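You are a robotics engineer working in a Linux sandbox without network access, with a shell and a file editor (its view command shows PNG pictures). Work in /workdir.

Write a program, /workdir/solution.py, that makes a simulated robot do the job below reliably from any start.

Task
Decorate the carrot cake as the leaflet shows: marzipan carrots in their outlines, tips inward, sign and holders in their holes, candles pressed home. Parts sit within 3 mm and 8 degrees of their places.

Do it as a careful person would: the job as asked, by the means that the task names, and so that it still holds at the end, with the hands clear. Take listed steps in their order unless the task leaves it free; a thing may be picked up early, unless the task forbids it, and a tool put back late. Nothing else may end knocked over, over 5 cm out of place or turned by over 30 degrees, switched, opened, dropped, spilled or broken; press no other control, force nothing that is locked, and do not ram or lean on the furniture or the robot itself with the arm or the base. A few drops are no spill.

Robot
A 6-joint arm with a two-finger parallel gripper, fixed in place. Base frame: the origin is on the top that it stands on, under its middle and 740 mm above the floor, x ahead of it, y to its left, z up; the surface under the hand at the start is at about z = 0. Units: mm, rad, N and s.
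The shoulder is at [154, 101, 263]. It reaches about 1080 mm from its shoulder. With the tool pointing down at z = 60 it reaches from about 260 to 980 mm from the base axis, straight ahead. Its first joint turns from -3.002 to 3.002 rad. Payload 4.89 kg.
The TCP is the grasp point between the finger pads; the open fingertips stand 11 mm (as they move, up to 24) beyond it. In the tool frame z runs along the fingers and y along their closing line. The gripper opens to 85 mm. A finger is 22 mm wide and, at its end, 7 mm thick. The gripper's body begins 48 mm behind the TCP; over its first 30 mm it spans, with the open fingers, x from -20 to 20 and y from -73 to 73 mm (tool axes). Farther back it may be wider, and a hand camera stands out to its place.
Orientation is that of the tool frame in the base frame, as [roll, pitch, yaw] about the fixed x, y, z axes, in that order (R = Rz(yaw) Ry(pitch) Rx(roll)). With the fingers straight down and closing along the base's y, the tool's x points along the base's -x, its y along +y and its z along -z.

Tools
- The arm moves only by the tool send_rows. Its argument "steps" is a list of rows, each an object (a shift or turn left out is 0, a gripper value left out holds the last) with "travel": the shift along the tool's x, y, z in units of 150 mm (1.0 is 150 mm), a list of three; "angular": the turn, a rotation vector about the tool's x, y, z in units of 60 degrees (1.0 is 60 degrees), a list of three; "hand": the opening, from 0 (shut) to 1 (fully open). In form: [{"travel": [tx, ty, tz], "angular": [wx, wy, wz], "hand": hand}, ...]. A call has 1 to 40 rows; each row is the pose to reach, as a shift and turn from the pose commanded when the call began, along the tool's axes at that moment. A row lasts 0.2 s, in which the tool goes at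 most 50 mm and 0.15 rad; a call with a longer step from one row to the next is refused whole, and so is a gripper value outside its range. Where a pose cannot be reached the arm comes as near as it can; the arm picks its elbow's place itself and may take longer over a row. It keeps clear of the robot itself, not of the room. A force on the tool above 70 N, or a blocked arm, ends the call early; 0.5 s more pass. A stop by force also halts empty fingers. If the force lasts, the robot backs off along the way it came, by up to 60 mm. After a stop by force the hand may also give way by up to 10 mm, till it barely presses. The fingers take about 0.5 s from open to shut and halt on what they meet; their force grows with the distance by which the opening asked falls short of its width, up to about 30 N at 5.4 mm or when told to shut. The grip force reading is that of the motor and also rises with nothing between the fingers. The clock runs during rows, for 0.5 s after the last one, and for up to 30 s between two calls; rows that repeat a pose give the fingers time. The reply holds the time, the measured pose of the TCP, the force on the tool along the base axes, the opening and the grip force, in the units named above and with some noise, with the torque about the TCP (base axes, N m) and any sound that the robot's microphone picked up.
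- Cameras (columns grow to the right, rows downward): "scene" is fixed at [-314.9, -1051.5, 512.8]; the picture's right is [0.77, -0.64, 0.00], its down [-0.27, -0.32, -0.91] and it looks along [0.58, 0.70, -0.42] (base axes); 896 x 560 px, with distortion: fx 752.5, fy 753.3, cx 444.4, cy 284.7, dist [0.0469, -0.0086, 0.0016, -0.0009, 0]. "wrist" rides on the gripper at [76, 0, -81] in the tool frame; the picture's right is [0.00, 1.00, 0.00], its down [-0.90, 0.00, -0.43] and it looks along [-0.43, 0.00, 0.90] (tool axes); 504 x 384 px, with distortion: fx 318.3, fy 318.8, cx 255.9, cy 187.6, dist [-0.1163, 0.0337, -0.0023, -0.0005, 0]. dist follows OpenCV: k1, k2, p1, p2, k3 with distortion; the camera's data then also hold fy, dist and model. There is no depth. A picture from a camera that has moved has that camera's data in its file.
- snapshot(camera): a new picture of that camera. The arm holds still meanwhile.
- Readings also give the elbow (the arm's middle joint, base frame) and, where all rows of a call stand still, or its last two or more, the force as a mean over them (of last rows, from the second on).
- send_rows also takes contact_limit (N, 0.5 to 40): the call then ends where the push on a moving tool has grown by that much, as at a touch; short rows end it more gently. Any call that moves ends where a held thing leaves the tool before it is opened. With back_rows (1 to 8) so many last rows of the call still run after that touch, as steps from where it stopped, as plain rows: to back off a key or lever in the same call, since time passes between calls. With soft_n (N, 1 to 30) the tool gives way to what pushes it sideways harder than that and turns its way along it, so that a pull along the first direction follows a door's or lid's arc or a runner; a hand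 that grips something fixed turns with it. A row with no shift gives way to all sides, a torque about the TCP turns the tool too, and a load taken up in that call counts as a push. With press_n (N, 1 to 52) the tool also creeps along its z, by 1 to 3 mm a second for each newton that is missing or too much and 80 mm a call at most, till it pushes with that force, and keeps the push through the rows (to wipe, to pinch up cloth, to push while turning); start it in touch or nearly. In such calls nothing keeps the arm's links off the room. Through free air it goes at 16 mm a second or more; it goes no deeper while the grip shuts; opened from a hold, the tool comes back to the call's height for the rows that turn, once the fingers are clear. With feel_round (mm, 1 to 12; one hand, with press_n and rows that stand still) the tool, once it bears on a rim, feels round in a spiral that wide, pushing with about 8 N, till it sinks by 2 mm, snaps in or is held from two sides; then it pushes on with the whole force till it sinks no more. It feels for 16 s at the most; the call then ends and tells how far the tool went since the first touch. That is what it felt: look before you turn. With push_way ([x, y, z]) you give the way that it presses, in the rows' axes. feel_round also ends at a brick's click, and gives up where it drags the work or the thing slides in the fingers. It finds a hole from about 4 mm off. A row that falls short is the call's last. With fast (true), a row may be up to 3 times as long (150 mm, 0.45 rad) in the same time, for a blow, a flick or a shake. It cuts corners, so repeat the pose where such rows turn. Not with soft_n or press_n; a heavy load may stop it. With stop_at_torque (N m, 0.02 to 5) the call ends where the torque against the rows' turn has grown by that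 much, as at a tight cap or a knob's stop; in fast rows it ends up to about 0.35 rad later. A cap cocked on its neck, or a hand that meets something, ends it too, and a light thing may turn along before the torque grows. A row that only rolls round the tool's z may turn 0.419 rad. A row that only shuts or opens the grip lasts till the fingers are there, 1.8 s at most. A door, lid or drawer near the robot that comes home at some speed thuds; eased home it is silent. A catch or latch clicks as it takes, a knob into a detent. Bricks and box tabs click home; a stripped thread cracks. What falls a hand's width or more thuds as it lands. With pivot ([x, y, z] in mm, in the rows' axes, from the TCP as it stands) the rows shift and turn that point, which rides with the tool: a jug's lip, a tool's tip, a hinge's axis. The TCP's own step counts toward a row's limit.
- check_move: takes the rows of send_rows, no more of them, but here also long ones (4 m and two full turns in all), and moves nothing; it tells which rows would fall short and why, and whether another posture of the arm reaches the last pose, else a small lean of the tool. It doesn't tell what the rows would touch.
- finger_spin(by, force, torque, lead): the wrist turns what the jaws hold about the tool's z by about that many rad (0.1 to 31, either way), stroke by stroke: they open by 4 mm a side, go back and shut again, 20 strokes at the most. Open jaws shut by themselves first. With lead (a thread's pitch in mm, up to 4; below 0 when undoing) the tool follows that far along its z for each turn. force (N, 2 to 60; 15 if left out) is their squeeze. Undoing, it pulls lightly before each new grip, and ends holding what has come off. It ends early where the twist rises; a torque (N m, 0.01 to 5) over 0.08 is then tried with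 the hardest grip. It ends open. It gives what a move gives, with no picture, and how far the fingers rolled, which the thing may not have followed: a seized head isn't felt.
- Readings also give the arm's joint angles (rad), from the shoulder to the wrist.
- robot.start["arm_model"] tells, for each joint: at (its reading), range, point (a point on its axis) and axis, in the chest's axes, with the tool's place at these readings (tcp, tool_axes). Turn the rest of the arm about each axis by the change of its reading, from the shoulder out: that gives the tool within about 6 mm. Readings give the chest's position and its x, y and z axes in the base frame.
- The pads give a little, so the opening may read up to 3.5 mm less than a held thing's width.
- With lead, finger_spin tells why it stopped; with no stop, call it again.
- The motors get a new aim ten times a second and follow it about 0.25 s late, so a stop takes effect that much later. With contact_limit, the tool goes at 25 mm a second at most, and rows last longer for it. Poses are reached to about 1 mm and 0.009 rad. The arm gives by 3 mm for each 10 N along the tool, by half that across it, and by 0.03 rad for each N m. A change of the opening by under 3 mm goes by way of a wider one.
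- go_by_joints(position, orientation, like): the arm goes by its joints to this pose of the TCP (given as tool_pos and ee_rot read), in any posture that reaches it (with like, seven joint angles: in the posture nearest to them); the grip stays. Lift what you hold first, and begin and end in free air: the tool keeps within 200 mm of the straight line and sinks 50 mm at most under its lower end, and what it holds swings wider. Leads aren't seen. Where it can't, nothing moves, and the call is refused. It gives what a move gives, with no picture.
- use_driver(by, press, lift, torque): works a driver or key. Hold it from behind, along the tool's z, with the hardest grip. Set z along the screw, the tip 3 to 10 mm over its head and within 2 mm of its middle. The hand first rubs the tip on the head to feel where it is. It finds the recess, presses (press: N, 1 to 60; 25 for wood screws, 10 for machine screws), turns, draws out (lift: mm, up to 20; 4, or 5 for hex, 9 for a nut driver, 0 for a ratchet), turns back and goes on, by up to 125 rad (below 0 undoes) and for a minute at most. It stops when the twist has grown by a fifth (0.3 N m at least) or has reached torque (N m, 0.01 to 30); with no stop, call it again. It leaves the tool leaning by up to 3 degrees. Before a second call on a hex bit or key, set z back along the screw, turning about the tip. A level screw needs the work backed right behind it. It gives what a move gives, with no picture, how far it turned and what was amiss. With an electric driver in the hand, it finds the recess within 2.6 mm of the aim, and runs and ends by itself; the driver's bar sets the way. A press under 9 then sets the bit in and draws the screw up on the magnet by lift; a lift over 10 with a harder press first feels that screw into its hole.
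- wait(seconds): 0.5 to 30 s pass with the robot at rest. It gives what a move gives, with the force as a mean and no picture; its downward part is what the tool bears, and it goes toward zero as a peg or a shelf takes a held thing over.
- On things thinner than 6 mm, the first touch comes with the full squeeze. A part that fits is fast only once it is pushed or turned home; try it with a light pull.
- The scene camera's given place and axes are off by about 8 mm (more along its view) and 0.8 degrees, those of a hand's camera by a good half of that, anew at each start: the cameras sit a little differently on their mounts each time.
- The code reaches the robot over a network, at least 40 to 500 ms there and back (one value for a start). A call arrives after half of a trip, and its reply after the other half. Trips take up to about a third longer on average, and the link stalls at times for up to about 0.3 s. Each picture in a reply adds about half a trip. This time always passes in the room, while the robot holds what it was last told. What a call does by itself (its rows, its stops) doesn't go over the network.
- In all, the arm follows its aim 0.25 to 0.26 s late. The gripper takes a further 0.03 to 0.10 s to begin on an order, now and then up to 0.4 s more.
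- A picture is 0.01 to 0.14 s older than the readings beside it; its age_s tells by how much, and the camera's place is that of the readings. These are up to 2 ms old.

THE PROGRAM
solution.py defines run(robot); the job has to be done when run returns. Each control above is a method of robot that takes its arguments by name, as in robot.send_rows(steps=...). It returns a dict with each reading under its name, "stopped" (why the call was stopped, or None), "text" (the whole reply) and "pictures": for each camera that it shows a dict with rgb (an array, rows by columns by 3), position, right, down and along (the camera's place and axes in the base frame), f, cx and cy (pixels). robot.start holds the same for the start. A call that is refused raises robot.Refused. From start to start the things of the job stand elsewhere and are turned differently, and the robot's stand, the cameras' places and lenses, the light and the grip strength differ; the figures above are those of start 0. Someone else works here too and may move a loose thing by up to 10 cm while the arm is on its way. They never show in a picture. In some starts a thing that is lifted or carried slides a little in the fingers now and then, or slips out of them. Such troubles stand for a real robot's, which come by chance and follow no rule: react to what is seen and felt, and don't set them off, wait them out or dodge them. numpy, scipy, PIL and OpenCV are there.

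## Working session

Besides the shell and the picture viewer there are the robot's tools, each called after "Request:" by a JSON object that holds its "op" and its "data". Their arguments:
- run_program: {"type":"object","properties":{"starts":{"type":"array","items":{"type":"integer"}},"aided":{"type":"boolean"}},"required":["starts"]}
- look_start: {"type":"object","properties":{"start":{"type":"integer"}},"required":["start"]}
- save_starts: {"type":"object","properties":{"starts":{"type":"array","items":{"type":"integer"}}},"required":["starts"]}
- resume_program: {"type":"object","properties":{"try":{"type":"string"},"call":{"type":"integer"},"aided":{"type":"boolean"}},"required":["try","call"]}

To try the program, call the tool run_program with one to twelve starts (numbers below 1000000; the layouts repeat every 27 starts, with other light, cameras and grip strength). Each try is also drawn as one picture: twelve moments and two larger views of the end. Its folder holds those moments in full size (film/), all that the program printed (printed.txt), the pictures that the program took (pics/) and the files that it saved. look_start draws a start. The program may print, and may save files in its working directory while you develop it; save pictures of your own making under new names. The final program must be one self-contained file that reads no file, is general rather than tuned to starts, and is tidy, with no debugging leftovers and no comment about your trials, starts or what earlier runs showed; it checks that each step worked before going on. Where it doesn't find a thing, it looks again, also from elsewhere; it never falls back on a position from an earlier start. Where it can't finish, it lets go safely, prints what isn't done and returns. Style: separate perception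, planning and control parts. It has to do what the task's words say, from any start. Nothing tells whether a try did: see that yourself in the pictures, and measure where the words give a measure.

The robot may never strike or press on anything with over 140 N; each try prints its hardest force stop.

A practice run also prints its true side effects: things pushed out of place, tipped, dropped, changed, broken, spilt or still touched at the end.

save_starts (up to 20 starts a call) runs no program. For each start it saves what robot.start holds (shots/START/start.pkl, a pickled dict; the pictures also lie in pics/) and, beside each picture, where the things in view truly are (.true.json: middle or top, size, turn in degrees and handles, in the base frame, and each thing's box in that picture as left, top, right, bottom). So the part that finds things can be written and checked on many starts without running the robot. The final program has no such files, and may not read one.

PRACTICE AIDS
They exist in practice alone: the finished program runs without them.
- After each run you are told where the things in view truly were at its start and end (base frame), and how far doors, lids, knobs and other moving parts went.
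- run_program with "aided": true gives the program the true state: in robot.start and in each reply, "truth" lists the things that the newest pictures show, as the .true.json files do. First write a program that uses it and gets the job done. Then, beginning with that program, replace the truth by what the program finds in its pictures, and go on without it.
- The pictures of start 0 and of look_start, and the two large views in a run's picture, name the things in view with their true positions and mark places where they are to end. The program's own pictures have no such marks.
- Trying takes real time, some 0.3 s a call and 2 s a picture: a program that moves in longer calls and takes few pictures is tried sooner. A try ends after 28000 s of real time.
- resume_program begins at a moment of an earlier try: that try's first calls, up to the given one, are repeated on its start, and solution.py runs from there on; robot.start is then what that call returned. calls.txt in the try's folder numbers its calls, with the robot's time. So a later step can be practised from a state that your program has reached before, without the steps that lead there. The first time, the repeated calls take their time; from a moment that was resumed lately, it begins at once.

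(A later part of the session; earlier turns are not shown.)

```bash
cd /workdir; cat src/00_head.py src/10_hand.py src/15_things.py src/16_kinds.py src/17_world.py
```

```text
"""Decorates the carrot cake in the leaflet's order: carrots, holders, sign, candles.

The file has five parts: geometry, the shapes of things, perception, planning and control, and ends
with the job itself. Lengths are in mm, angles in rad, and a pose is a 4 x 4 matrix.
"""
import re
from contextlib import suppress
from dataclasses import dataclass, field, replace
from functools import cached_property, lru_cache
from itertools import chain, islice, product
from typing import Callable

import cv2
import numpy as np
from scipy import ndimage
from scipy.spatial import ConvexHull, KDTree
from scipy.spatial.transform import Rotation

# ======================================================================================
# Geometry
# ======================================================================================

X, Y, Z = np.eye(3)
DEG = np.pi / 180


def unit(v):
    v = np.asarray(v, float)
    return v / np.maximum(np.linalg.norm(v, axis=-1, keepdims=True), 1e-9)


def dot(a, b):
    return np.sum(a * b, axis=-1)


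def pose_of(rotation, position):
    """Pose(s) from rotation matrices and positions, which broadcast."""
    rotation, position = np.asarray(rotation, float), np.asarray(position, float)
    pose = np.zeros(np.broadcast_shapes(rotation.shape[:-2], position.shape[:-1]) + (4, 4))
    pose[..., :3, :3], pose[..., :3, 3], pose[..., 3, 3] = rotation, position, 1
    return pose


def shift(vector):
    return pose_of(np.eye(3), vector)


def turn(axis, angle=1.0):
    """Turn(s) about an axis through the origin; without an angle, the axis is a rotation vector."""
    vector = np.asarray(angle, float)[..., None] * np.asarray(axis, float)
    matrix = Rotation.from_rotvec(vector.reshape(-1, 3)).as_matrix()
    return pose_of(matrix.reshape(vector.shape + (3,)), np.zeros(3))


def inverse(pose):
    rotation = np.swapaxes(pose[..., :3, :3], -1, -2)
    return pose_of(rotation, -(rotation @ pose[..., :3, 3:])[..., 0])


def carry(pose, points):
    """Points of a frame, given in the frame in which its pose is given."""
    points = np.asarray(points, float)
    if points.ndim == 1:
        return pose[..., :3, :3] @ points + pose[..., :3, 3]
    return points @ np.swapaxes(pose[..., :3, :3], -1, -2) + pose[..., None, :3, 3]


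def nudged(pose, step):
    """The pose, shifted by step[:3] and turned by step[3:], both in its own axes."""
    return pose @ shift(step[:3]) @ turn(step[3:6])


def rotation_vector(pose):
    return Rotation.from_matrix(pose[..., :3, :3]).as_rotvec()


def angle_between(a, b):
    return np.arccos(np.clip(dot(unit(a), unit(b)), -1, 1))


def gap(a, b):
    return float(np.linalg.norm(np.asarray(a) - b))


def alike(a, b, distance, angle):
    """Whether poses are less than a distance and an angle apart."""
    trace = np.sum(a[..., :3, :3] * b[..., :3, :3], axis=(-1, -2))
    return (np.linalg.norm((a - b)[..., :3, 3], axis=-1) < distance) & (trace > 1 + 2 * np.cos(angle))


def straight(start, goal, stride):
    """Poses from after the start to the goal, at most `stride` mm and 0.1 rad apart."""
    move = inverse(start) @ goal
    count = int(max(np.linalg.norm(move[:3, 3]) / stride, np.linalg.norm(rotation_vector(move)) / 0.1)) + 1
    shares = np.arange(1, count + 1)[:, None] / count
    return start @ shift(shares * move[:3, 3]) @ turn(shares * rotation_vector(move))


def frame_along(z_axis, position):
    """A pose with the given z axis and a level y axis."""
    z_axis = unit(z_axis)
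    y_axis = unit(np.cross(Z, z_axis)) if abs(z_axis[2]) < 0.9999 else Y
    return pose_of(np.stack([np.cross(y_axis, z_axis), y_axis, z_axis], axis=1), position)


def grid(*axes):
    return np.array(list(product(*axes)), float)


def corners(low, high):
    return grid(*zip(low, high))


def circle(radius, height=0.0, count=24):
    angle = np.arange(count) * 2 * np.pi / count
    return np.stack([radius * np.cos(angle), radius * np.sin(angle), np.full(count, height)], axis=1)


def lathe(*stations):
    """Points on circles round z, one for each (radius, height)."""
    return np.concatenate([circle(radius, height) for radius, height in stations])


def beads(start, end, radius, count):
    """A row of spheres (x, y, z, radius)."""
    return np.c_[np.linspace(start, end, count), np.full(count, float(radius))]


@dataclass
class Solid:
    """A box (three half sizes), or a cylinder round z (two); a tube has its wall's middle at `ring`."""

    pose: np.ndarray
    half: np.ndarray
    ring: float = 0.0

    @classmethod
    def box(cls, frame, low, high):
        return cls(frame @ shift(np.add(low, high) / 2), np.subtract(high, low) / 2)

    @classmethod
    def cylinder(cls, frame, radius, low, high, ring=0.0):
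        return cls(frame @ shift([0, 0, (low + high) / 2]), np.array([radius, (high - low) / 2]), ring)

    def moved(self, frame):
        return Solid(frame @ self.pose, self.half, self.ring)

    def points(self):
        """A few points all over the surface."""
        if len(self.half) == 3:
            return carry(self.pose, grid(*[(-1, 0, 1)] * 3) * self.half)
        return carry(self.pose, np.concatenate([circle(self.half[0], end * self.half[1], 8) for end in (-1, 0, 1)]))

    def distance(self, points):
        """Signed distance of points from the surface."""
        local = self.pose[:3, :3].T @ points.reshape(-1, 3).T - (self.pose[:3, 3] @ self.pose[:3, :3])[:, None]
        if len(self.half) == 2:
            local = np.stack([np.sqrt(local[0] ** 2 + local[1] ** 2) - self.ring, local[2]])
        over = np.abs(local) - self.half[:, None]
        outside = np.sqrt(np.sum(np.maximum(over, 0) ** 2, axis=0))
        return (outside + np.minimum(over.max(axis=0), 0)).reshape(points.shape[:-1])


def clearance(solids, clouds, most, radii=0.0):
    """How far each cloud of points (or of spheres) keeps from all solids, cut off at `most`."""
    flat = clouds.reshape(-1, *clouds.shape[-2:])
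    middles = (flat[:, 0] + flat[:, -1] + flat[:, flat.shape[1] // 2]) / 3
    reach = np.max(np.linalg.norm(flat - middles[:, None], axis=-1) + radii, axis=-1)
    least = np.full(len(flat), float(most))
    for solid in solids:
        near = solid.distance(middles) - reach < least
        if near.any():
            least[near] = np.minimum(least[near], (solid.distance(flat[near]) - radii).min(axis=-1))
    return least.reshape(clouds.shape[:-2])

# ======================================================================================
# Shapes: the robot
# ======================================================================================

FULL_OPENING = 85.0
PAD_HALF_WIDTH = 11.0
PAD_LENGTH = 37.5
CAMERA_MOUNT = shift([76.9, 0, -82.9]) @ turn(Y, -25.5 * DEG) @ turn(Z, 90 * DEG)
TOOL_DOWN = turn(Y, np.pi)
ROBOT_STAND = [Solid.box(np.eye(4), [-120, -220, 60], [160, 120, 100]),
               Solid.cylinder(np.eye(4), 125, 0, 60),
               Solid.cylinder(shift([60, 0, 0]), 76, 100, 330),
               Solid.cylinder(shift([-75, -180, 0]), 30, 100, 1200)]


def fingertip(opening):
    """How far the fingertips stand beyond the TCP."""
    return 23.9 - 57 + np.sqrt(57 ** 2 - (opening / 2 - 6.5) ** 2)


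def both_fingers(points):
    return np.concatenate([points, points * np.r_[1, -1, np.ones(points.shape[1] - 2)]])


def finger_boxes(opening):
    """Pad, finger and knuckle on the tool's +y side, as (low, high) corners."""
    inner, tip = opening / 2, fingertip(opening)
    return [([-PAD_HALF_WIDTH, inner, tip - PAD_LENGTH], [PAD_HALF_WIDTH, inner + 7, tip]),
            ([-PAD_HALF_WIDTH, inner + 7, tip - PAD_LENGTH], [PAD_HALF_WIDTH, inner + 13.5, tip - 6]),
            ([-15, inner, tip - 58], [15, inner + 31, tip - PAD_LENGTH])]


@lru_cache(maxsize=None)
def finger_points(opening):
    """Points on the surface of both fingers; the tips' eight corners come first."""
    inner, tip = opening / 2, fingertip(opening)
    across, edges = np.linspace(-PAD_HALF_WIDTH, PAD_HALF_WIDTH, 7), [-PAD_HALF_WIDTH, PAD_HALF_WIDTH]
    levels = tip - np.array([6, 11, 17, 23, 30, 37])
    rest = np.concatenate([grid(across[1:-1], [inner, inner + 7], [tip]),
                           grid(across[::2], [inner + 13.5], levels),
                           grid(edges, [inner, inner + 7], levels)])
    return np.concatenate([both_fingers(grid(edges, [inner, inner + 7], [tip])), both_fingers(rest)])


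@lru_cache(maxsize=None)
def hand_spheres(opening):
    """Spheres that cover the hand behind its fingers, camera included."""
    inner, tip = opening / 2, fingertip(opening)
    knuckle, elbow = [inner + 24, tip - 48], [55 + 0.08 * opening, -67 - 0.22 * opening]
    side = [beads([x, inner + 8, tip - 45], [x, *knuckle], 9, 3) for x in (-8, 8)]
    side += [beads([x, *knuckle], [x, *elbow], 10, 5) for x in (-8, 8)]
    side += [beads([0, 12, -66], [0, 24, -84], 23, 2), beads([0, inner + 8, tip - 58], [0, 14, -75], 17, 2),
             beads([-42, 8, -91], [-42, 8, -108], 17, 2), beads([79, 7, -98], [58, 0, -113], 20, 2)]
    return np.concatenate([both_fingers(np.concatenate(side)), beads([0, 0, -118], [0, 0, -178], 42, 3)])



# ======================================================================================
# Shapes: the board and the cake
# ======================================================================================

# The board's frame lies on the table under its middle, x toward the leaflet and y toward the paper.
BOARD_HALF = np.array([150.0, 235.0])
BOARD_TOP = 10.0
PAPER = np.array([[-131.0, 135.0], [49.0, 225.0]])
RACK_HOLES_X = (-105, -50, 5, 60)
CANDLE_RACK_Y = -210
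SIGN_STAND = np.array([97.0, 180.0])
WORK_AREA = np.array([[-350.0, -450.0], [175.0, 430.0]])
CLUTTER_HEIGHT = 105.0


def furniture(board):
    """The board, its racks, the leaflet and the room behind it."""
    leaflet = board @ shift([163, 0, 0]) @ turn(Y, 27 * DEG)
    return [Solid.box(board, [*-BOARD_HALF, -20], [*BOARD_HALF, BOARD_TOP]),
            Solid.box(board, [-121, -165, 0], [76, -135, 31]),
            Solid.box(board, [-121, -225, 0], [76, -195, 22]),
            Solid.box(board, [82, 145, 0], [112, 215, 26]),
            Solid.box(leaflet, [0, -212, 0], [30, 212, 300]),
            Solid.box(board, [355, -1500, 0], [600, 1500, 1500]),
            Solid.box(board, [135, -1500, 620], [600, 1500, 1500])]


# The cake's frame lies on its axis, level with the middle of its rings, x toward the sign's holes.
RING_LEVEL = 68.8
RING_RADIUS = 6.5
ICING_LEVEL = -0.8
OUTLINE_LEVEL = -0.3
HOLDER_HOLES = np.array([[38.18, 38.18, 0], [38.18, -38.18, 0], [-38.18, -38.18, 0], [-38.18, 38.18, 0]])
SIGN_HOLES = np.array([[64.0, 18, 0], [64.0, -18, 0]])
RINGS = np.concatenate([HOLDER_HOLES, SIGN_HOLES])
OUTLINE_HEADINGS = (90 * DEG, 180 * DEG, 270 * DEG)
OUTLINE = np.array([[18, 0], [20, 5], [52, 11.2], [70, 10.5], [70, -10.5], [52, -11.2], [20, -5]])
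CAKE_SOLIDS = [Solid.cylinder(np.eye(4), 105, -RING_LEVEL, -54),
               Solid.cylinder(np.eye(4), 82, -RING_LEVEL, ICING_LEVEL),
               Solid.cylinder(np.eye(4), 4.5, ICING_LEVEL, 4.5, ring=77.5),
               *(Solid.cylinder(shift(ring), RING_RADIUS, ICING_LEVEL, 1) for ring in RINGS)]
TABLE = Solid.box(np.eye(4), [-2000, -2000, -100], [2000, 2000, 0])


# ======================================================================================
# Shapes: the decorations, each in a frame whose z is up when it sits on the cake
# ======================================================================================


@dataclass(eq=False)
class Grip:
    """A way to pinch a thing: along a frame's y axis, touching it on a stretch of that frame's z axis."""

    frame: np.ndarray
    length: float
    width: float
    spins: dict             # the turns about that stretch (degrees) that will do, with their costs
    thickness: float = 0.0  # how wide a flat face the pads meet
    firmness: float = 1.0


@dataclass(eq=False)
class Kind:
    """A sort of decoration."""

    name: str
    colour: str             # the colour by which it is spotted
    pieces: list            # its convex pieces, as (colour, points on the surface)
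    solids: list            # what the hand keeps clear of
    middles: list           # where its origin may be, seen from the middle of its patch of colour
    rests: list             # turns in which it can lie on a level surface
    leans: list             # turns in which it may lie against something
    grips: list             # ways to pinch it, best first
    seats: list             # its places in the cake's frame
    leeway: tuple           # how far (mm, degrees) it may seem to be off its seat
    depth: float            # how far it goes into its seat
    drops: dict             # heights above its seat at which it may be let go, with their costs
    awkward: Callable       # how badly it will lie when let go, by the upward direction in its frame
    round: bool = False     # whether it is alike all round its z axis
    homes: tuple = ()       # the places in the board's frame at which it stands at first
    flips: tuple = ()       # turns that leave its outline as it is
    sticks: tuple = ()      # the ends of its thin parts, which tell those turns apart

    @cached_property
    def points(self):
        return np.concatenate([points for _, points in self.pieces])

    @cached_property
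    def skin(self):
        return np.concatenate([solid.points() for solid in self.solids])

    @cached_property
    def shell(self):
        """Points all over its surface, about 3 mm apart."""
        corners_of = np.concatenate([points[ConvexHull(points).simplices] for _, points in self.pieces])
        points = np.linspace(corners_of, np.roll(corners_of, 1, axis=1), 30).reshape(-1, 3)
        return points[np.unique(np.round(points / 3), axis=0, return_index=True)[1]]

    @cached_property
    def halves(self):
        """The shell on either side of the origin, along the thing's length."""
        ahead = self.shell[:, np.ptp(self.shell, axis=0).argmax()] > -1
        return [self.shell[ahead], self.shell[~ahead]]

    def height(self, up):
        """How high its origin is above a surface on which it lies with a direction of its frame upward."""
        return -(up @ self.points.T).min(axis=-1)


def carrot_section(x, radius):
    """A slice of the carrot, which is flattened underneath."""
    y, z, _ = circle(radius).T
    return np.c_[np.full(len(y), x), y, np.maximum(z + 0.76 * radius, 0) - 6.5]


def carrot_leaf(side):
    root, end = np.array([8.4, 0.9 * side, -0.3]), np.array([15.9, 4.4 * side, -0.3])
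    return carry(frame_along(end - root, root), lathe((1.7, 0), (1.7, gap(root, end))))


def carrot_awkwardness(up):
    """A carrot falls flat unless it is rolled too far; from a steep pitch it tumbles."""
    roll, pitch = np.arctan2(np.abs(up[..., 1]), up[..., 2]) / DEG, angle_between(up, X) / DEG - 90
    return np.minimum(roll / 25, 1.5) + ((pitch + roll / 12) / 25) ** 2


def is_rolled(carrot_pose):
    """Whether a carrot is rolled so far that it would not fall flat."""
    return abs(np.arctan2(*carrot_pose[2, 1:3])) > 34 * DEG


def holder_awkwardness(up):
    """A holder falls on its side unless its cup is far down."""
    tilt = angle_between(up, Z) / DEG
    return np.abs(tilt - 90) / 30 + 4 * (tilt > 108)


def sign_awkwardness(up):
    """The sign is best taken up again if it falls with its lettering upward."""
    tilt = angle_between(up, -X) / DEG
    return np.where(tilt < 70, tilt / 35, 8 + np.abs(tilt - 180) / 35)


ANY_SPIN = dict.fromkeys(range(0, 360, 15), 0.0)
FLAT_SPIN = {0: 0.0, 180: 0.0}

CARROT_MIDDLE = -5.0
CARROT_LEVEL = -0.5
CARROT_GIRTH = np.array([4.5, 0, -0.6])
CARROT_RADIUS = 7.8
CARROT_TAPER = 0.16
CARROT = Kind(
    "carrot", "orange",
    pieces=[("orange", np.concatenate([carrot_section(*station) for station in
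                                       ((-26.1, 1.5), (-22.5, 3.4), (4.5, CARROT_RADIUS), (7.2, 7), (9.5, 4.6))])),
            *(("green", carrot_leaf(side)) for side in (-1, 0, 1))],
    solids=[Solid.box(np.eye(4), [-10, -8, -6.5], [17, 8, 6.5]), Solid.box(np.eye(4), [-27, -5, -6.5], [-10, 5, 2])],
    middles=[[0, 0, 0], [4, 0, 0]],
    rests=[np.eye(4), turn(X, np.pi) @ turn(Y, 11.5 * DEG)],
    leans=[turn(X, angle * DEG) for angle in (-135, -110, -60, 60, 110, 135)],
    grips=[Grip(shift([2, 0, 0]) @ turn(Y, 90 * DEG), 10, 16,
                {spin + half: abs(spin) / 30 for spin in (-45, -30, -15, 0, 15, 30, 45) for half in (0, 180)}),
           Grip(shift([2, 0, 0]) @ turn(Y, 90 * DEG), 10, 14,
                {spin + half: abs(spin) / 20 for spin in (-24, -12, 0, 12, 24) for half in (90, 270)})],
    seats=[turn(Z, heading) @ shift([44 - CARROT_MIDDLE, 0, CARROT_LEVEL + 6.5]) for heading in OUTLINE_HEADINGS],
    leeway=(2.0, 6), depth=0, drops={0: 0.0, 1.5: 1.0}, awkward=carrot_awkwardness)

HOLDER_TIP = -26.0
HOLDER = Kind(
    "holder", "white",
    pieces=[("white", lathe((8, 7), (8, -3.4), (6.6, -6))), ("white", lathe((2, -6), (2, -21.4), (0.7, HOLDER_TIP)))],
    solids=[Solid.cylinder(np.eye(4), 8, -6, 7), Solid.cylinder(np.eye(4), 2, HOLDER_TIP, -6)],
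    middles=[[0, 0, 0]],
    rests=[turn(Y, 90 * DEG), turn(Y, np.pi), np.eye(4)],
    leans=[turn(Y, angle * DEG) for angle in (40, 65, 115, 140)],
    grips=[Grip(shift([0, 0, 1.5]), 11, 16, ANY_SPIN), Grip(shift([0, 0, -17]), 9, 4, ANY_SPIN),
           Grip(shift([0, 0, -9.5]) @ turn(Y, 90 * DEG) @ turn(Z, 90 * DEG), 3, 33, FLAT_SPIN, firmness=0.3)],
    seats=[shift(hole + 7.2 * Z) for hole in HOLDER_HOLES],
    leeway=(2.5, 12), depth=20, drops={0: 0.0, 3: 0.2, 6: 0.6}, awkward=holder_awkwardness, round=True)

SIGN_FOOT = -58.0
SIGN = Kind(
    "sign", "pink",
    pieces=[("pink", corners([-2, -35, -18], [2, 35, 18]))],
    solids=[Solid.box(np.eye(4), [-2, -35, -18], [2, 35, 18]),
            Solid.box(np.eye(4), [-1.5, -20, SIGN_FOOT], [1.5, 20, -18])],
    middles=grid([0], [-26, -13, 0, 13, 26], [-10, 0, 10]),
    rests=[turn(Y, 90 * DEG), turn(Y, -90 * DEG)],
    leans=[turn(Y, 50 * DEG), turn(X, 35 * DEG) @ turn(Y, 90 * DEG)],
    grips=[Grip(shift([0, 0, 5]) @ turn(Z, 90 * DEG), 22, 4, FLAT_SPIN), Grip(np.eye(4), 12, 70, FLAT_SPIN, 4)],
    seats=[shift(SIGN_HOLES.mean(axis=0) + 33.2 * Z)],
    leeway=(3.5, 8), depth=26, drops={0: 0.0, 5: 0.5}, awkward=sign_awkwardness,
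    homes=(shift([*SIGN_STAND, BOARD_TOP - SIGN_FOOT]),),
    flips=tuple(turn(axis, np.pi) for axis in (X, Y, Z)), sticks=tuple(([0, y, -22], [0, y, -52]) for y in (-18, 18)))

CANDLE_FOOT = -31.0
CANDLE = Kind(
    "candle", "blue",
    pieces=[("stripes", lathe((4, CANDLE_FOOT), (4, 27), (1.8, 31)))],
    solids=[Solid.cylinder(np.eye(4), 4, CANDLE_FOOT, 31), Solid.cylinder(np.eye(4), 0.6, 31, 37)],
    middles=grid([0], [0], np.arange(-28, 29, 7)),
    rests=[turn(Y, 90 * DEG), np.eye(4)],
    leans=[turn(Y, 75 * DEG), turn(Y, 105 * DEG)],
    grips=[Grip(shift([0, 0, height]), length, 8, ANY_SPIN) for height, length in ((14, 22), (0, 10), (-20, 10))],
    seats=[seat @ shift([0, 0, -2 - CANDLE_FOOT]) for seat in HOLDER.seats],
    leeway=(4.5, 9), depth=9, drops={0: 0.0}, awkward=lambda up: 5 * np.abs(up[..., 2]), round=True,
    homes=tuple(shift([x, CANDLE_RACK_Y, BOARD_TOP - CANDLE_FOOT]) for x in RACK_HOLES_X),
    flips=(turn(Y, np.pi),), sticks=(([0, 0, 32.5], [0, 0, 36]),))

LEAFLET_ORDER = (CARROT, HOLDER, SIGN, CANDLE)


@dataclass(eq=False)
class Part:
    """A thing to put on the cake. Its seat is the place on the cake in which it was seen to sit."""

    kind: Kind
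    pose: np.ndarray
    seat: int = None
    sure: bool = True
    failures: int = 0
    tried: tuple = ()       # the tool's poses in which it has been pinched or shoved

    @property
    def position(self):
        return self.pose[:3, 3]


@dataclass
class World:
    """What is known of the things on the table; the pose of the held one is in the tool's frame."""

    board: np.ndarray = None
    cake: np.ndarray = None
    parts: list = field(default_factory=list)
    held: Part = None

    def loose(self, kind):
        return [part for part in self.parts if part.kind is kind and part.seat is None]

    def seated(self, kind=None):
        return [part for part in self.parts if kind in (None, part.kind) and part.seat is not None]

    def lacking(self):
        """The kinds of the things that the cake still lacks, one by one in the leaflet's order."""
        return [kind for kind in LEAFLET_ORDER for _ in self.free_seats(kind)]

    def move_cake(self, pose):
        for part in self.seated():
            part.pose = pose @ inverse(self.cake) @ part.pose
        self.cake = pose

    def free_seats(self, kind):
        return sorted(set(range(len(kind.seats))) - {part.seat for part in self.seated(kind)})

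    def sockets(self, kind):
        """The poses in which a loose thing may stand in a hole."""
        seats = [self.cake @ kind.seats[seat] for seat in self.free_seats(kind) if kind.depth]
        return seats + [self.board @ home for home in kind.homes]

    def on_cake(self, part):
        return gap(part.position, self.cake[:3, 3]) < 85

    def put_in(self, part, seat):
        """Takes note that a thing is in a seat; if that was the last one, any more of its kind were mistaken."""
        self.parts.append(replace(part, pose=self.cake @ part.kind.seats[seat], seat=seat, sure=True))
        self.parts = [other for other in self.parts if other.seat is not None or self.free_seats(other.kind)]

    def forget_unsure(self, near):
        self.parts = [part for part in self.parts if part.sure or gap(part.position, near) > 60]

    def fits_seat(self, kind, pose, seat, proud=2.5):
        """Whether a thing in a pose is in a place on the cake, standing out by `proud` mm at most."""
        off = inverse(self.cake @ kind.seats[seat]) @ pose
        turned = angle_between(off[:3, 2], Z) if kind.round else np.linalg.norm(rotation_vector(off))
        return np.hypot(*off[:2, 3]) < kind.leeway[0] and -4 < off[2, 3] < proud and turned < kind.leeway[1] * DEG

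    def seat_under(self, part):
        """The free hole in which a loose thing stands, if it does."""
        return next((seat for seat in self.free_seats(part.kind)
                     if part.kind.depth and self.fits_seat(part.kind, part.pose, seat, part.kind.depth - 3)), None)

    def fixtures(self):
        board = [] if self.board is None else furniture(self.board)
        cake = [] if self.cake is None else [solid.moved(self.cake) for solid in CAKE_SOLIDS]
        return [TABLE, *board, *cake]

    def solids(self, *without):
        parts = [part for part in self.parts if part not in without]
        return self.fixtures() + [solid.moved(part.pose) for part in parts for solid in part.kind.solids]

    def near(self, kind, point, reach):
        """The known parts of a kind within reach of a point, nearest first."""
        parts = [part for part in self.parts if part.kind is kind and gap(part.position, point) < reach]
        return sorted(parts, key=lambda part: gap(part.position, point))

    def in_sight(self, eyes, points, without=(), skip=2.0, margin=-0.3):
        """Whether the lines from points toward eyes are free, but for their first `skip` mm."""
        steps = skip + np.linspace(0, 11.5, 18)[:, None] ** 2
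        lines = points[..., None, :] + unit(eyes - points)[..., None, :] * steps
        unsure = [part for part in self.parts if not part.sure]
        return clearance(self.solids(*without, *unsure)[1:] + ROBOT_STAND, lines, margin + 1) > margin

    def ground(self, points):
        """The height of the table, board, racks or cake under or over points."""
        levels = np.arange(0, 90.0)
        columns = points[..., None, :] * [1, 1, 0] + levels[:, None] * Z
        inside = [solid.distance(columns) < 0.5 for solid in self.fixtures()]
        return np.max(levels * np.any(inside, axis=0), axis=-1)
```

```bash
cd /workdir; cat src/20_view.py src/22_find.py
```

```text
# ======================================================================================
# Perception
# ======================================================================================


def ramp(values, low, high):
    """0 at `low`, 1 at `high`, and level beyond them."""
    return np.clip((values - low) / (high - low), 0, 1)


def band(values, middle, width):
    """1 within `width` of the middle, and 0 beyond twice that."""
    return ramp(np.abs(values - middle), 2 * width, width)


# Colours go by brightness and by tones: the logarithms of red and of blue over green, 0 for white.
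TABLE_TONES = np.array([-0.10, -0.025])
COLOURS = {
    "wood": lambda light, red, blue: band(red, 0.29, 0.11) * band(blue, -0.38, 0.14),
    "table": lambda light, red, blue: ramp(red, -0.02, -0.06) * band(blue, -0.03, 0.08) * ramp(light, 40, 70),
    "cream": lambda light, red, blue: band(red, 0.03, 0.06) * band(blue, -0.06, 0.08) * ramp(light, 90, 130),
    "ring": lambda light, red, blue: ramp(red - blue, 0.33, 0.83) * ramp(red, 0.06, 0.18),
    "outline": lambda light, red, blue: ramp(-red - blue, 0.12, 0.85) * ramp(red, 0.04, -0.02),
    "orange": lambda light, red, blue: ramp(red, 0.38, 0.58) * ramp(blue, -0.3, -0.55),
    "green": lambda light, red, blue: ramp(red, -0.05, -0.3) * ramp(blue, -0.15, -0.35),
    "pink": lambda light, red, blue: ramp(red, 0.15, 0.45) * ramp(blue, 0.0, 0.2),
    "blue": lambda light, red, blue: ramp(blue - red, 0.3, 0.55),
    "stripes": lambda light, red, blue: np.maximum(ramp(blue - red, 0.15, 0.3), COLOURS["white"](light, red, blue)),
    "white": lambda light, red, blue: (ramp(red, -0.075, -0.03) * ramp(red, 0.16, 0.07) * ramp(light, 25, 50)
                                       * ramp(blue + 0.8 * np.maximum(red - 0.02, 0), -0.055, -0.02)
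                                       * ramp(blue, 0.1, 0.05)),
}


class View:
    """A picture with its camera's lens and pose."""

    def __init__(self, picture, tool=None, opening=None, mount=None):
        self.rgb = picture["rgb"].astype(np.float32)
        self.focal = np.array([picture["f"], picture.get("fy", picture["f"])])
        self.centre = np.array([picture["cx"], picture["cy"]])
        self.lens = np.array(picture.get("dist", np.zeros(5)), float)
        self.size = np.array(self.rgb.shape[1::-1])
        self.tool, self.opening = tool, opening
        self.cast, self.colours = np.array([0.02, -0.05]), {}
        if tool is None:
            axes = np.stack([picture[name] for name in ("right", "down", "along")], axis=1)
            self.camera = pose_of(Rotation.from_matrix(axes).as_matrix(), picture["position"])
        else:
            self.camera = tool @ mount

    @property
    def eye(self):
        return self.camera[:3, 3]

    def project(self, points, camera=None):
        """Pixels of points; those far outside the field of view land far outside the picture."""
        camera = self.camera if camera is None else camera
        local = (points - camera[:3, 3]) @ camera[:3, :3]
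        x, y = np.moveaxis(local[..., :2] / np.maximum(local[..., 2:], 1e-3), -1, 0)
        k1, k2, p1, p2, k3 = self.lens
        square = np.minimum(x * x + y * y, 1.6)
        gain = 1 + square * (k1 + square * (k2 + square * k3)) + 2 * np.clip(p1 * y + p2 * x, -0.1, 0.1)
        return self.centre + self.focal * np.stack([x * gain + p2 * square, y * gain + p1 * square], axis=-1)

    def rays(self, pixels):
        (fx, fy), (cx, cy) = self.focal, self.centre
        matrix = np.array([[fx, 0, cx], [0, fy, cy], [0, 0, 1]])
        flat = cv2.undistortPoints(np.array(pixels, float).reshape(-1, 1, 2), matrix, self.lens)[:, 0]
        return unit(np.c_[flat, np.ones(len(flat))] @ self.camera[:3, :3].T)

    def on_level(self, pixels, height):
        rays = self.rays(pixels)
        return self.eye + rays * (height - self.eye[2]) / np.minimum(rays[:, 2:], -1e-3)

    def scale(self, point):
        """Pixels for each mm at a point."""
        return self.focal[0] / max((point - self.eye) @ self.camera[:3, 2], 1.0)

    @staticmethod
    def read(image, pixels):
        """Values between the pixels of an image, 0 outside it."""
        where = np.clip(pixels, -9, 9999).astype(np.float32).reshape(-1, pixels.shape[-2], 2)
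        values = cv2.remap(image, where, None, cv2.INTER_LINEAR)
        return values.reshape(pixels.shape[:-1] + image.shape[2:])

    @cached_property
    def tones(self):
        """Brightness, and the logarithms of red and of blue over green."""
        red, green, blue = np.moveaxis(cv2.GaussianBlur(self.rgb, (0, 0), 0.6) + 4, -1, 0)
        return green, np.log(red / green), np.log(blue / green)

    def colour(self, name):
        """How well each pixel fits a colour, from 0 to 1."""
        key = (name, *self.cast)
        if key not in self.colours:
            light, red, blue = self.tones
            fit = COLOURS[name](light, red - self.cast[0], blue - self.cast[1])
            if name == "white":
                fit = np.where(self.rgb.max(axis=-1) > 251, self._highlights(), fit)
            self.colours[key] = fit.astype(np.float32)
        return self.colours[key]

    def _highlights(self):
        """Overexposed patches that are too small to be the paper or the icing."""
        glaring = (self.rgb.max(axis=-1) > 251).astype(np.uint8)
        size = int(22 * self.focal[0] / max(self.eye[2] - 20, 100))
        wide = cv2.morphologyEx(glaring, cv2.MORPH_OPEN, cv2.getStructuringElement(cv2.MORPH_ELLIPSE, (size, size)))
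        _, patches = cv2.connectedComponents(glaring)
        return ~np.isin(patches, patches[wide > 0]) & (self.rgb.min(axis=-1) > 225)

    def uncovered(self, shapes, margin):
        """1 where none of some convex shapes, each given by points, comes within `margin` pixels."""
        mask = np.ones(self.rgb.shape[:2], np.uint8)
        for points in shapes:
            if np.all((points - self.eye) @ self.camera[:3, 2] > 5):
                cv2.fillConvexPoly(mask, cv2.convexHull(np.round(self.project(points)).astype(np.int32)), 0)
        return cv2.erode(mask, np.ones((2 * margin + 1,) * 2, np.uint8)).astype(np.float32)

    @cached_property
    def clear(self):
        """1 where the hand does not hide the view, else 0."""
        if self.tool is None:
            return self.uncovered([], 0)
        boxes = [corners(low, high) for low, high in finger_boxes(self.opening)]
        boxes += [box * [1, -1, 1] for box in boxes] + [corners([-20, -66, -70], [20, 66, -46])]
        return self.uncovered([carry(self.tool, box) for box in boxes], 4)


@dataclass
class Marks:
    """Points of a thing that a view shows at some pixels, as measured along some directions."""

    view: View
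    points: np.ndarray
    pixels: np.ndarray
    directions: np.ndarray
    weight: float = 1.0

    def misfit(self, pose):
        return dot(self.view.project(carry(pose, self.points)) - self.pixels, self.directions)

    def slopes(self, pose, frame):
        """How the misfit grows as the thing shifts and turns along a frame's axes."""
        points = carry(pose, self.points)
        moved = self.view.project(points + 0.01 * frame[:3, :3].T[:, None]) - self.view.project(points)
        along = dot(moved, self.directions).T / 0.01
        return np.c_[along, np.cross(carry(inverse(frame), points), along)]


@dataclass
class Belief:
    """A pose that a thing is thought to have, with spreads of shift and turn along a frame's axes."""

    pose: np.ndarray
    spread: np.ndarray
    axes: np.ndarray = field(default_factory=lambda: np.eye(4))

    def rows(self, pose):
        """Slopes and misfits, for nudges of the pose."""
        to_axes = self.axes[:3, :3].T
        off = np.r_[to_axes @ (pose - self.pose)[:3, 3], to_axes @ rotation_vector(pose @ inverse(self.pose))]
        spread = np.asarray(self.spread, float)
        return np.kron(np.eye(2), to_axes @ pose[:3, :3]) / spread[:, None], off / spread


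def robust_weights(marks, misfit, tolerance):
    return marks.weight / np.sqrt(1 + (misfit / tolerance) ** 2)


def solve(rows):
    """The step that removes most of the misfit, for pairs of slopes and misfits."""
    slopes, misfits = map(np.concatenate, zip(*rows))
    return -np.linalg.lstsq(slopes, misfits, rcond=None)[0]


def adjust(pose, all_marks, belief, tolerance):
    """The pose that best agrees with marks and belief; misfits beyond `tolerance` px count for less."""
    for _ in range(2):
        rows = [belief.rows(pose)]
        for marks in all_marks:
            misfit = marks.misfit(pose)
            weights = robust_weights(marks, misfit, tolerance)
            rows.append((marks.slopes(pose, pose) * weights[:, None], misfit * weights))
        pose = nudged(pose, solve(rows))
    return pose


def along_polygon(vertices, spacing):
    """Evenly spaced points on a closed polygon, and its direction at each."""
    points, directions = [], []
    for a, b in zip(vertices, np.roll(vertices, -1, axis=0)):
        count = max(round(gap(a, b) / spacing), 1)
        points.append(a + (b - a) * ((np.arange(count) + 0.5) / count)[:, None])
        directions.append(np.tile(unit(b - a), (count, 1)))
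    return np.concatenate(points), np.concatenate(directions)


def normals_in(view, points, directions):
    """Unit vectors in the picture at right angles to lines through points."""
    along = unit(view.project(points + 0.1 * directions) - view.project(points))
    return along[:, ::-1] * [1, -1]


class Plan:
    """Colour evidence from some views, laid out on a level plane."""

    def __init__(self, views, colours, middle, reach, cell):
        self.cell, steps = cell, np.arange(-reach, reach + cell / 2, cell)
        self.points = middle + np.stack(np.broadcast_arrays(steps[None], steps[:, None], 0), axis=-1)
        total, count = 0, 0
        for view in views:
            pixels = view.project(self.points)
            layers = np.stack([view.clear * view.colour(name) for name in colours] + [view.clear], axis=-1)
            values = view.read(layers, pixels)
            total, count = total + values[..., :-1], count + values[..., -1:]
        self.evidence = (total / np.maximum(count, 1)).astype(np.float32)

    def match(self, pattern, radius, turns):
        """The pose at which a pattern (points -> weights of the colours) fits best, and its score."""
        half = int(radius / self.cell)
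        steps = np.arange(-half, half + 1) * self.cell
        flat = np.stack(np.meshgrid(steps, steps), axis=-1)
        best = (-np.inf, None)
        for angle in np.arange(turns) * 2 * np.pi / turns:
            weights = pattern(flat @ turn(Z, angle)[:2, :2]).astype(np.float32)
            scores = cv2.matchTemplate(self.evidence, weights, cv2.TM_CCORR) / np.maximum(weights, 0).sum()
            _, score, _, (column, row) = cv2.minMaxLoc(scores)
            if score > best[0]:
                best = (score, shift(self.points[row + half, column + half]) @ turn(Z, angle))
        return best[1], best[0]


def within(points, low, high):
    return np.all((points > low) & (points < high), axis=-1)


def board_pattern(points):
    """Weights of wood, table and cream round the board's middle."""
    board, paper = within(points, -BOARD_HALF, BOARD_HALF), within(points, *PAPER)
    border = within(points, -BOARD_HALF - 50, BOARD_HALF + 50) & ~board
    leaflet = border & within(points, [BOARD_HALF[0], -200], [np.inf, 200])
    areas = np.stack([board & ~paper, paper, border & ~leaflet, leaflet], axis=-1)
    return areas @ np.array([[1, -1, 0], [-1, -1, 1], [-1, 0.3, 0], [-0.5, -0.5, 0.5]])


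def find_board(views):
    """The board's rough pose, or None."""
    plan = Plan(views, ("wood", "table", "cream"), np.array([300, 0, BOARD_TOP]), 1050, 5.0)
    pose, score = plan.match(board_pattern, 350, 120)
    return shift([0, 0, -BOARD_TOP]) @ pose if score > 0.25 else None


def border_marks(view, world, reach):
    """Where the wood ends at the board's edge and at the paper, sought up to `reach` mm to either side."""
    marks, steps = [], np.linspace(-reach - 2, reach + 2, 41)
    for (low, high), sense, step_down in (((-BOARD_HALF, BOARD_HALF), 1, BOARD_TOP), (PAPER, -1, 0)):
        points, directions = along_polygon(corners([*low, BOARD_TOP], [*high, BOARD_TOP])[[0, 4, 6, 2]], 10)
        outward = sense * np.cross(directions, Z)
        points[:, 2] -= step_down * (dot(carry(inverse(world.board), view.eye) - points, outward) > 0)
        pixels = view.project(carry(world.board, points[:, None] + outward[:, None] * steps[:, None]))
        wood = view.read(view.colour("wood"), pixels)
        fall = np.minimum(wood[:, :-8], wood[:, 2:-6]) - np.maximum(wood[:, 6:-2], wood[:, 8:])
        fall = np.maximum(fall - 0.5, 0) * (view.read(view.clear, pixels).min(axis=1, keepdims=True) > 0.5)
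        fall *= np.abs(np.arange(fall.shape[1]) - fall.argmax(axis=1)[:, None]) < 4
        found = points + outward * (fall @ steps[4:-4] / np.maximum(fall.sum(axis=1), 1e-6))[:, None]
        placed = carry(world.board, points)
        seen = (fall.sum(axis=1) > 0) & world.in_sight(view.eye, placed + Z)
        normals = normals_in(view, placed, directions @ world.board[:3, :3].T)
        marks.append(Marks(view, points[seen], view.project(carry(world.board, found))[seen], normals[seen]))
    return [some for some in marks if len(some.points)]


def fit_board(views, world):
    """The board's pose near the believed one, and the count of marks that bear it out."""
    belief, trial = Belief(world.board, [15, 15, 0.01, 1e-5, 1e-5, 0.03]), World(world.board, world.cake)
    for reach in (60, 40, 25, 12, 6, 4):
        marks = [some for view in views for some in border_marks(view, trial, reach)]
        trial.board = adjust(trial.board, marks, belief, reach / 5)
    return trial.board, sum(np.sum(np.abs(some.misfit(trial.board)) < 3) for some in marks)


def colour_cast(views, board=None):
    """The tones that white has in these views, as told by the table, which is less red than all round it."""
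    points, samples = grid(np.arange(-200, 1000, 8), np.arange(-900, 600, 8), [0]), []
    if board is not None:
        local = carry(inverse(board), points)[:, :2]
        points = points[within(local, *WORK_AREA) & ~within(local, -BOARD_HALF - 40, BOARD_HALF + 40)]
    for view in views:
        pixels = view.project(points)
        light, red, blue = (view.read(tone, pixels) for tone in view.tones)
        samples.append(np.c_[red, blue][(view.read(view.clear, pixels) > 0.9) & (light > 60) & (light < 245)])
    samples = np.concatenate(samples)
    if len(samples) < 50:
        return views[0].cast
    return np.median(samples[samples[:, 0] < np.percentile(samples[:, 0], 20) + 0.05], axis=0) - TABLE_TONES


def outline_points(spacing):
    """Points on the three outlines in the cake's frame, and the lines' directions there."""
    points, directions = along_polygon(np.c_[OUTLINE, np.full(len(OUTLINE), OUTLINE_LEVEL)], spacing)
    turns = turn(Z, np.array(OUTLINE_HEADINGS))
    return carry(turns, points).reshape(-1, 3), carry(turns, directions).reshape(-1, 3)


def cake_pattern(points):
    """Weights of ring, outline and cream on the cake's top; it may be decorated or bare."""
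    ring = KDTree(RINGS[:, :2]).query(points)[0] < RING_RADIUS + 1
    line = KDTree(outline_points(1.0)[0][:, :2]).query(points)[0]
    icing = (np.linalg.norm(points, axis=-1) < 72) & ~ring & (line > 3)
    areas = np.stack([ring, line < 3, icing, icing & (line > 11)], axis=-1)
    return areas @ np.array([[4, 0, 0], [0, 6, 0], [0, -0.6, 0.15], [-0.8, 0, 0]])


def spot_cake(view, near, reach):
    """The rough pose of what looks most like the cake within `reach` of a point, and its score."""
    middle = np.array([*near[:2], BOARD_TOP + RING_LEVEL])
    return Plan([view], ("ring", "outline", "cream"), middle, reach + 80, 2.5).match(cake_pattern, 75, 90)


def ring_marks(view, cake, free):
    """The middles of those rings that a view shows whole."""
    patch = grid(*[np.arange(-9, 9.1, 0.75)] * 2, [0])
    patch = patch[np.linalg.norm(patch, axis=1) < 9]
    middles = RINGS.copy()
    for _ in range(5):
        pixels = view.project(carry(cake, middles[:, None] + patch))
        weights = view.read(view.colour("ring"), pixels)
        middles += weights @ patch / np.maximum(weights.sum(axis=1, keepdims=True), 1)
    share = weights.mean(axis=1) / (RING_RADIUS / 9) ** 2
    whole = (view.read(free, pixels).min(axis=1) > 0.5) & (share > 0.65) & (share < 1.5)
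    return Marks(view, np.repeat(RINGS[whole], 2, axis=0),
                 np.repeat(view.project(carry(cake, middles[whole])), 2, axis=0),
                 np.tile(np.eye(2), (whole.sum(), 1)), weight=3.0)


def outline_marks(view, cake, free, reach):
    """The middle of the outlines' piping, sought up to `reach` mm to either side."""
    points, directions = outline_points(6.0)
    across, steps = np.cross(directions, Z), np.linspace(-reach, reach, 21)
    pixels = view.project(carry(cake, points[:, None] + across[:, None] * steps[:, None]))
    profile = view.read(view.colour("outline"), pixels)
    weights = np.maximum(profile - 0.5 * profile.max(axis=1, keepdims=True), 0)
    seen = (profile.max(axis=1) > 0.12) & (view.read(free, pixels).min(axis=1) > 0.5)
    seen &= weights[:, [0, -1]].max(axis=1) == 0
    found = points + across * (weights @ steps / np.maximum(weights.sum(axis=1), 1e-6))[:, None]
    normals = normals_in(view, carry(cake, points), directions @ cake[:3, :3].T)
    return Marks(view, points[seen], view.project(carry(cake, found))[seen], normals[seen])


def cake_marks(views, cake, covers, reach):
    """Marks on the cake's top wherever none of the convex shapes in `covers` hides it."""
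    marks = []
    for view in views:
        free = view.clear * view.uncovered(covers, 1)
        marks += [ring_marks(view, cake, free), outline_marks(view, cake, free, reach)]
    return [some for some in marks if len(some.points)]


def fit_cake(views, belief, covers=()):
    """The cake's pose near a believed one, and the marks that bear it out."""
    cake = belief.pose
    for reach, tolerance in ((7, 3), (6, 2), (5, 1), (3.5, 0.7), (3, 0.5)):
        marks = cake_marks(views, cake, covers, reach)
        cake = adjust(cake, marks, belief, tolerance)
    return cake, marks


def support(all_marks, pose):
    """The weighted count of marks that agree with a pose."""
    return sum(marks.weight * np.sum(np.abs(marks.misfit(pose)) < 1) for marks in all_marks)


def cake_alone(view, near):
    """The cake's pose by one close view of its bare top, and the marks; None if it is not there."""
    cake, marks = fit_cake([view], Belief(spot_cake(view, near, 130)[0], [10, 10, 6, 0.1, 0.1, 0.1]))
    return (cake, marks) if support(marks, cake) > 45 else None


def calibrate(views, all_marks, cake):
    """The camera's mount and the cake's pose that bring marks from several views into line."""
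    mount = CAMERA_MOUNT
    nominal = Belief(CAMERA_MOUNT, [8, 8, 8, 0.015, 0.015, 0.015])
    for tolerance in (10, 10, 3, 1, 0.5, 0.5, 0.5):
        slopes, misfits = nominal.rows(mount)
        rows = [(np.c_[np.zeros((6, 6)), slopes], misfits)]
        for marks in all_marks:
            misfit = marks.misfit(cake)
            weights = robust_weights(marks, misfit, tolerance)
            slopes = np.c_[marks.slopes(cake, cake), -marks.slopes(cake, marks.view.camera)]
            rows.append((slopes * weights[:, None], misfit * weights))
        step = solve(rows)
        cake, mount = nudged(cake, step[:6]), nudged(mount, step[6:])
        for view in views:
            view.camera = view.tool @ mount
    return mount, cake
```

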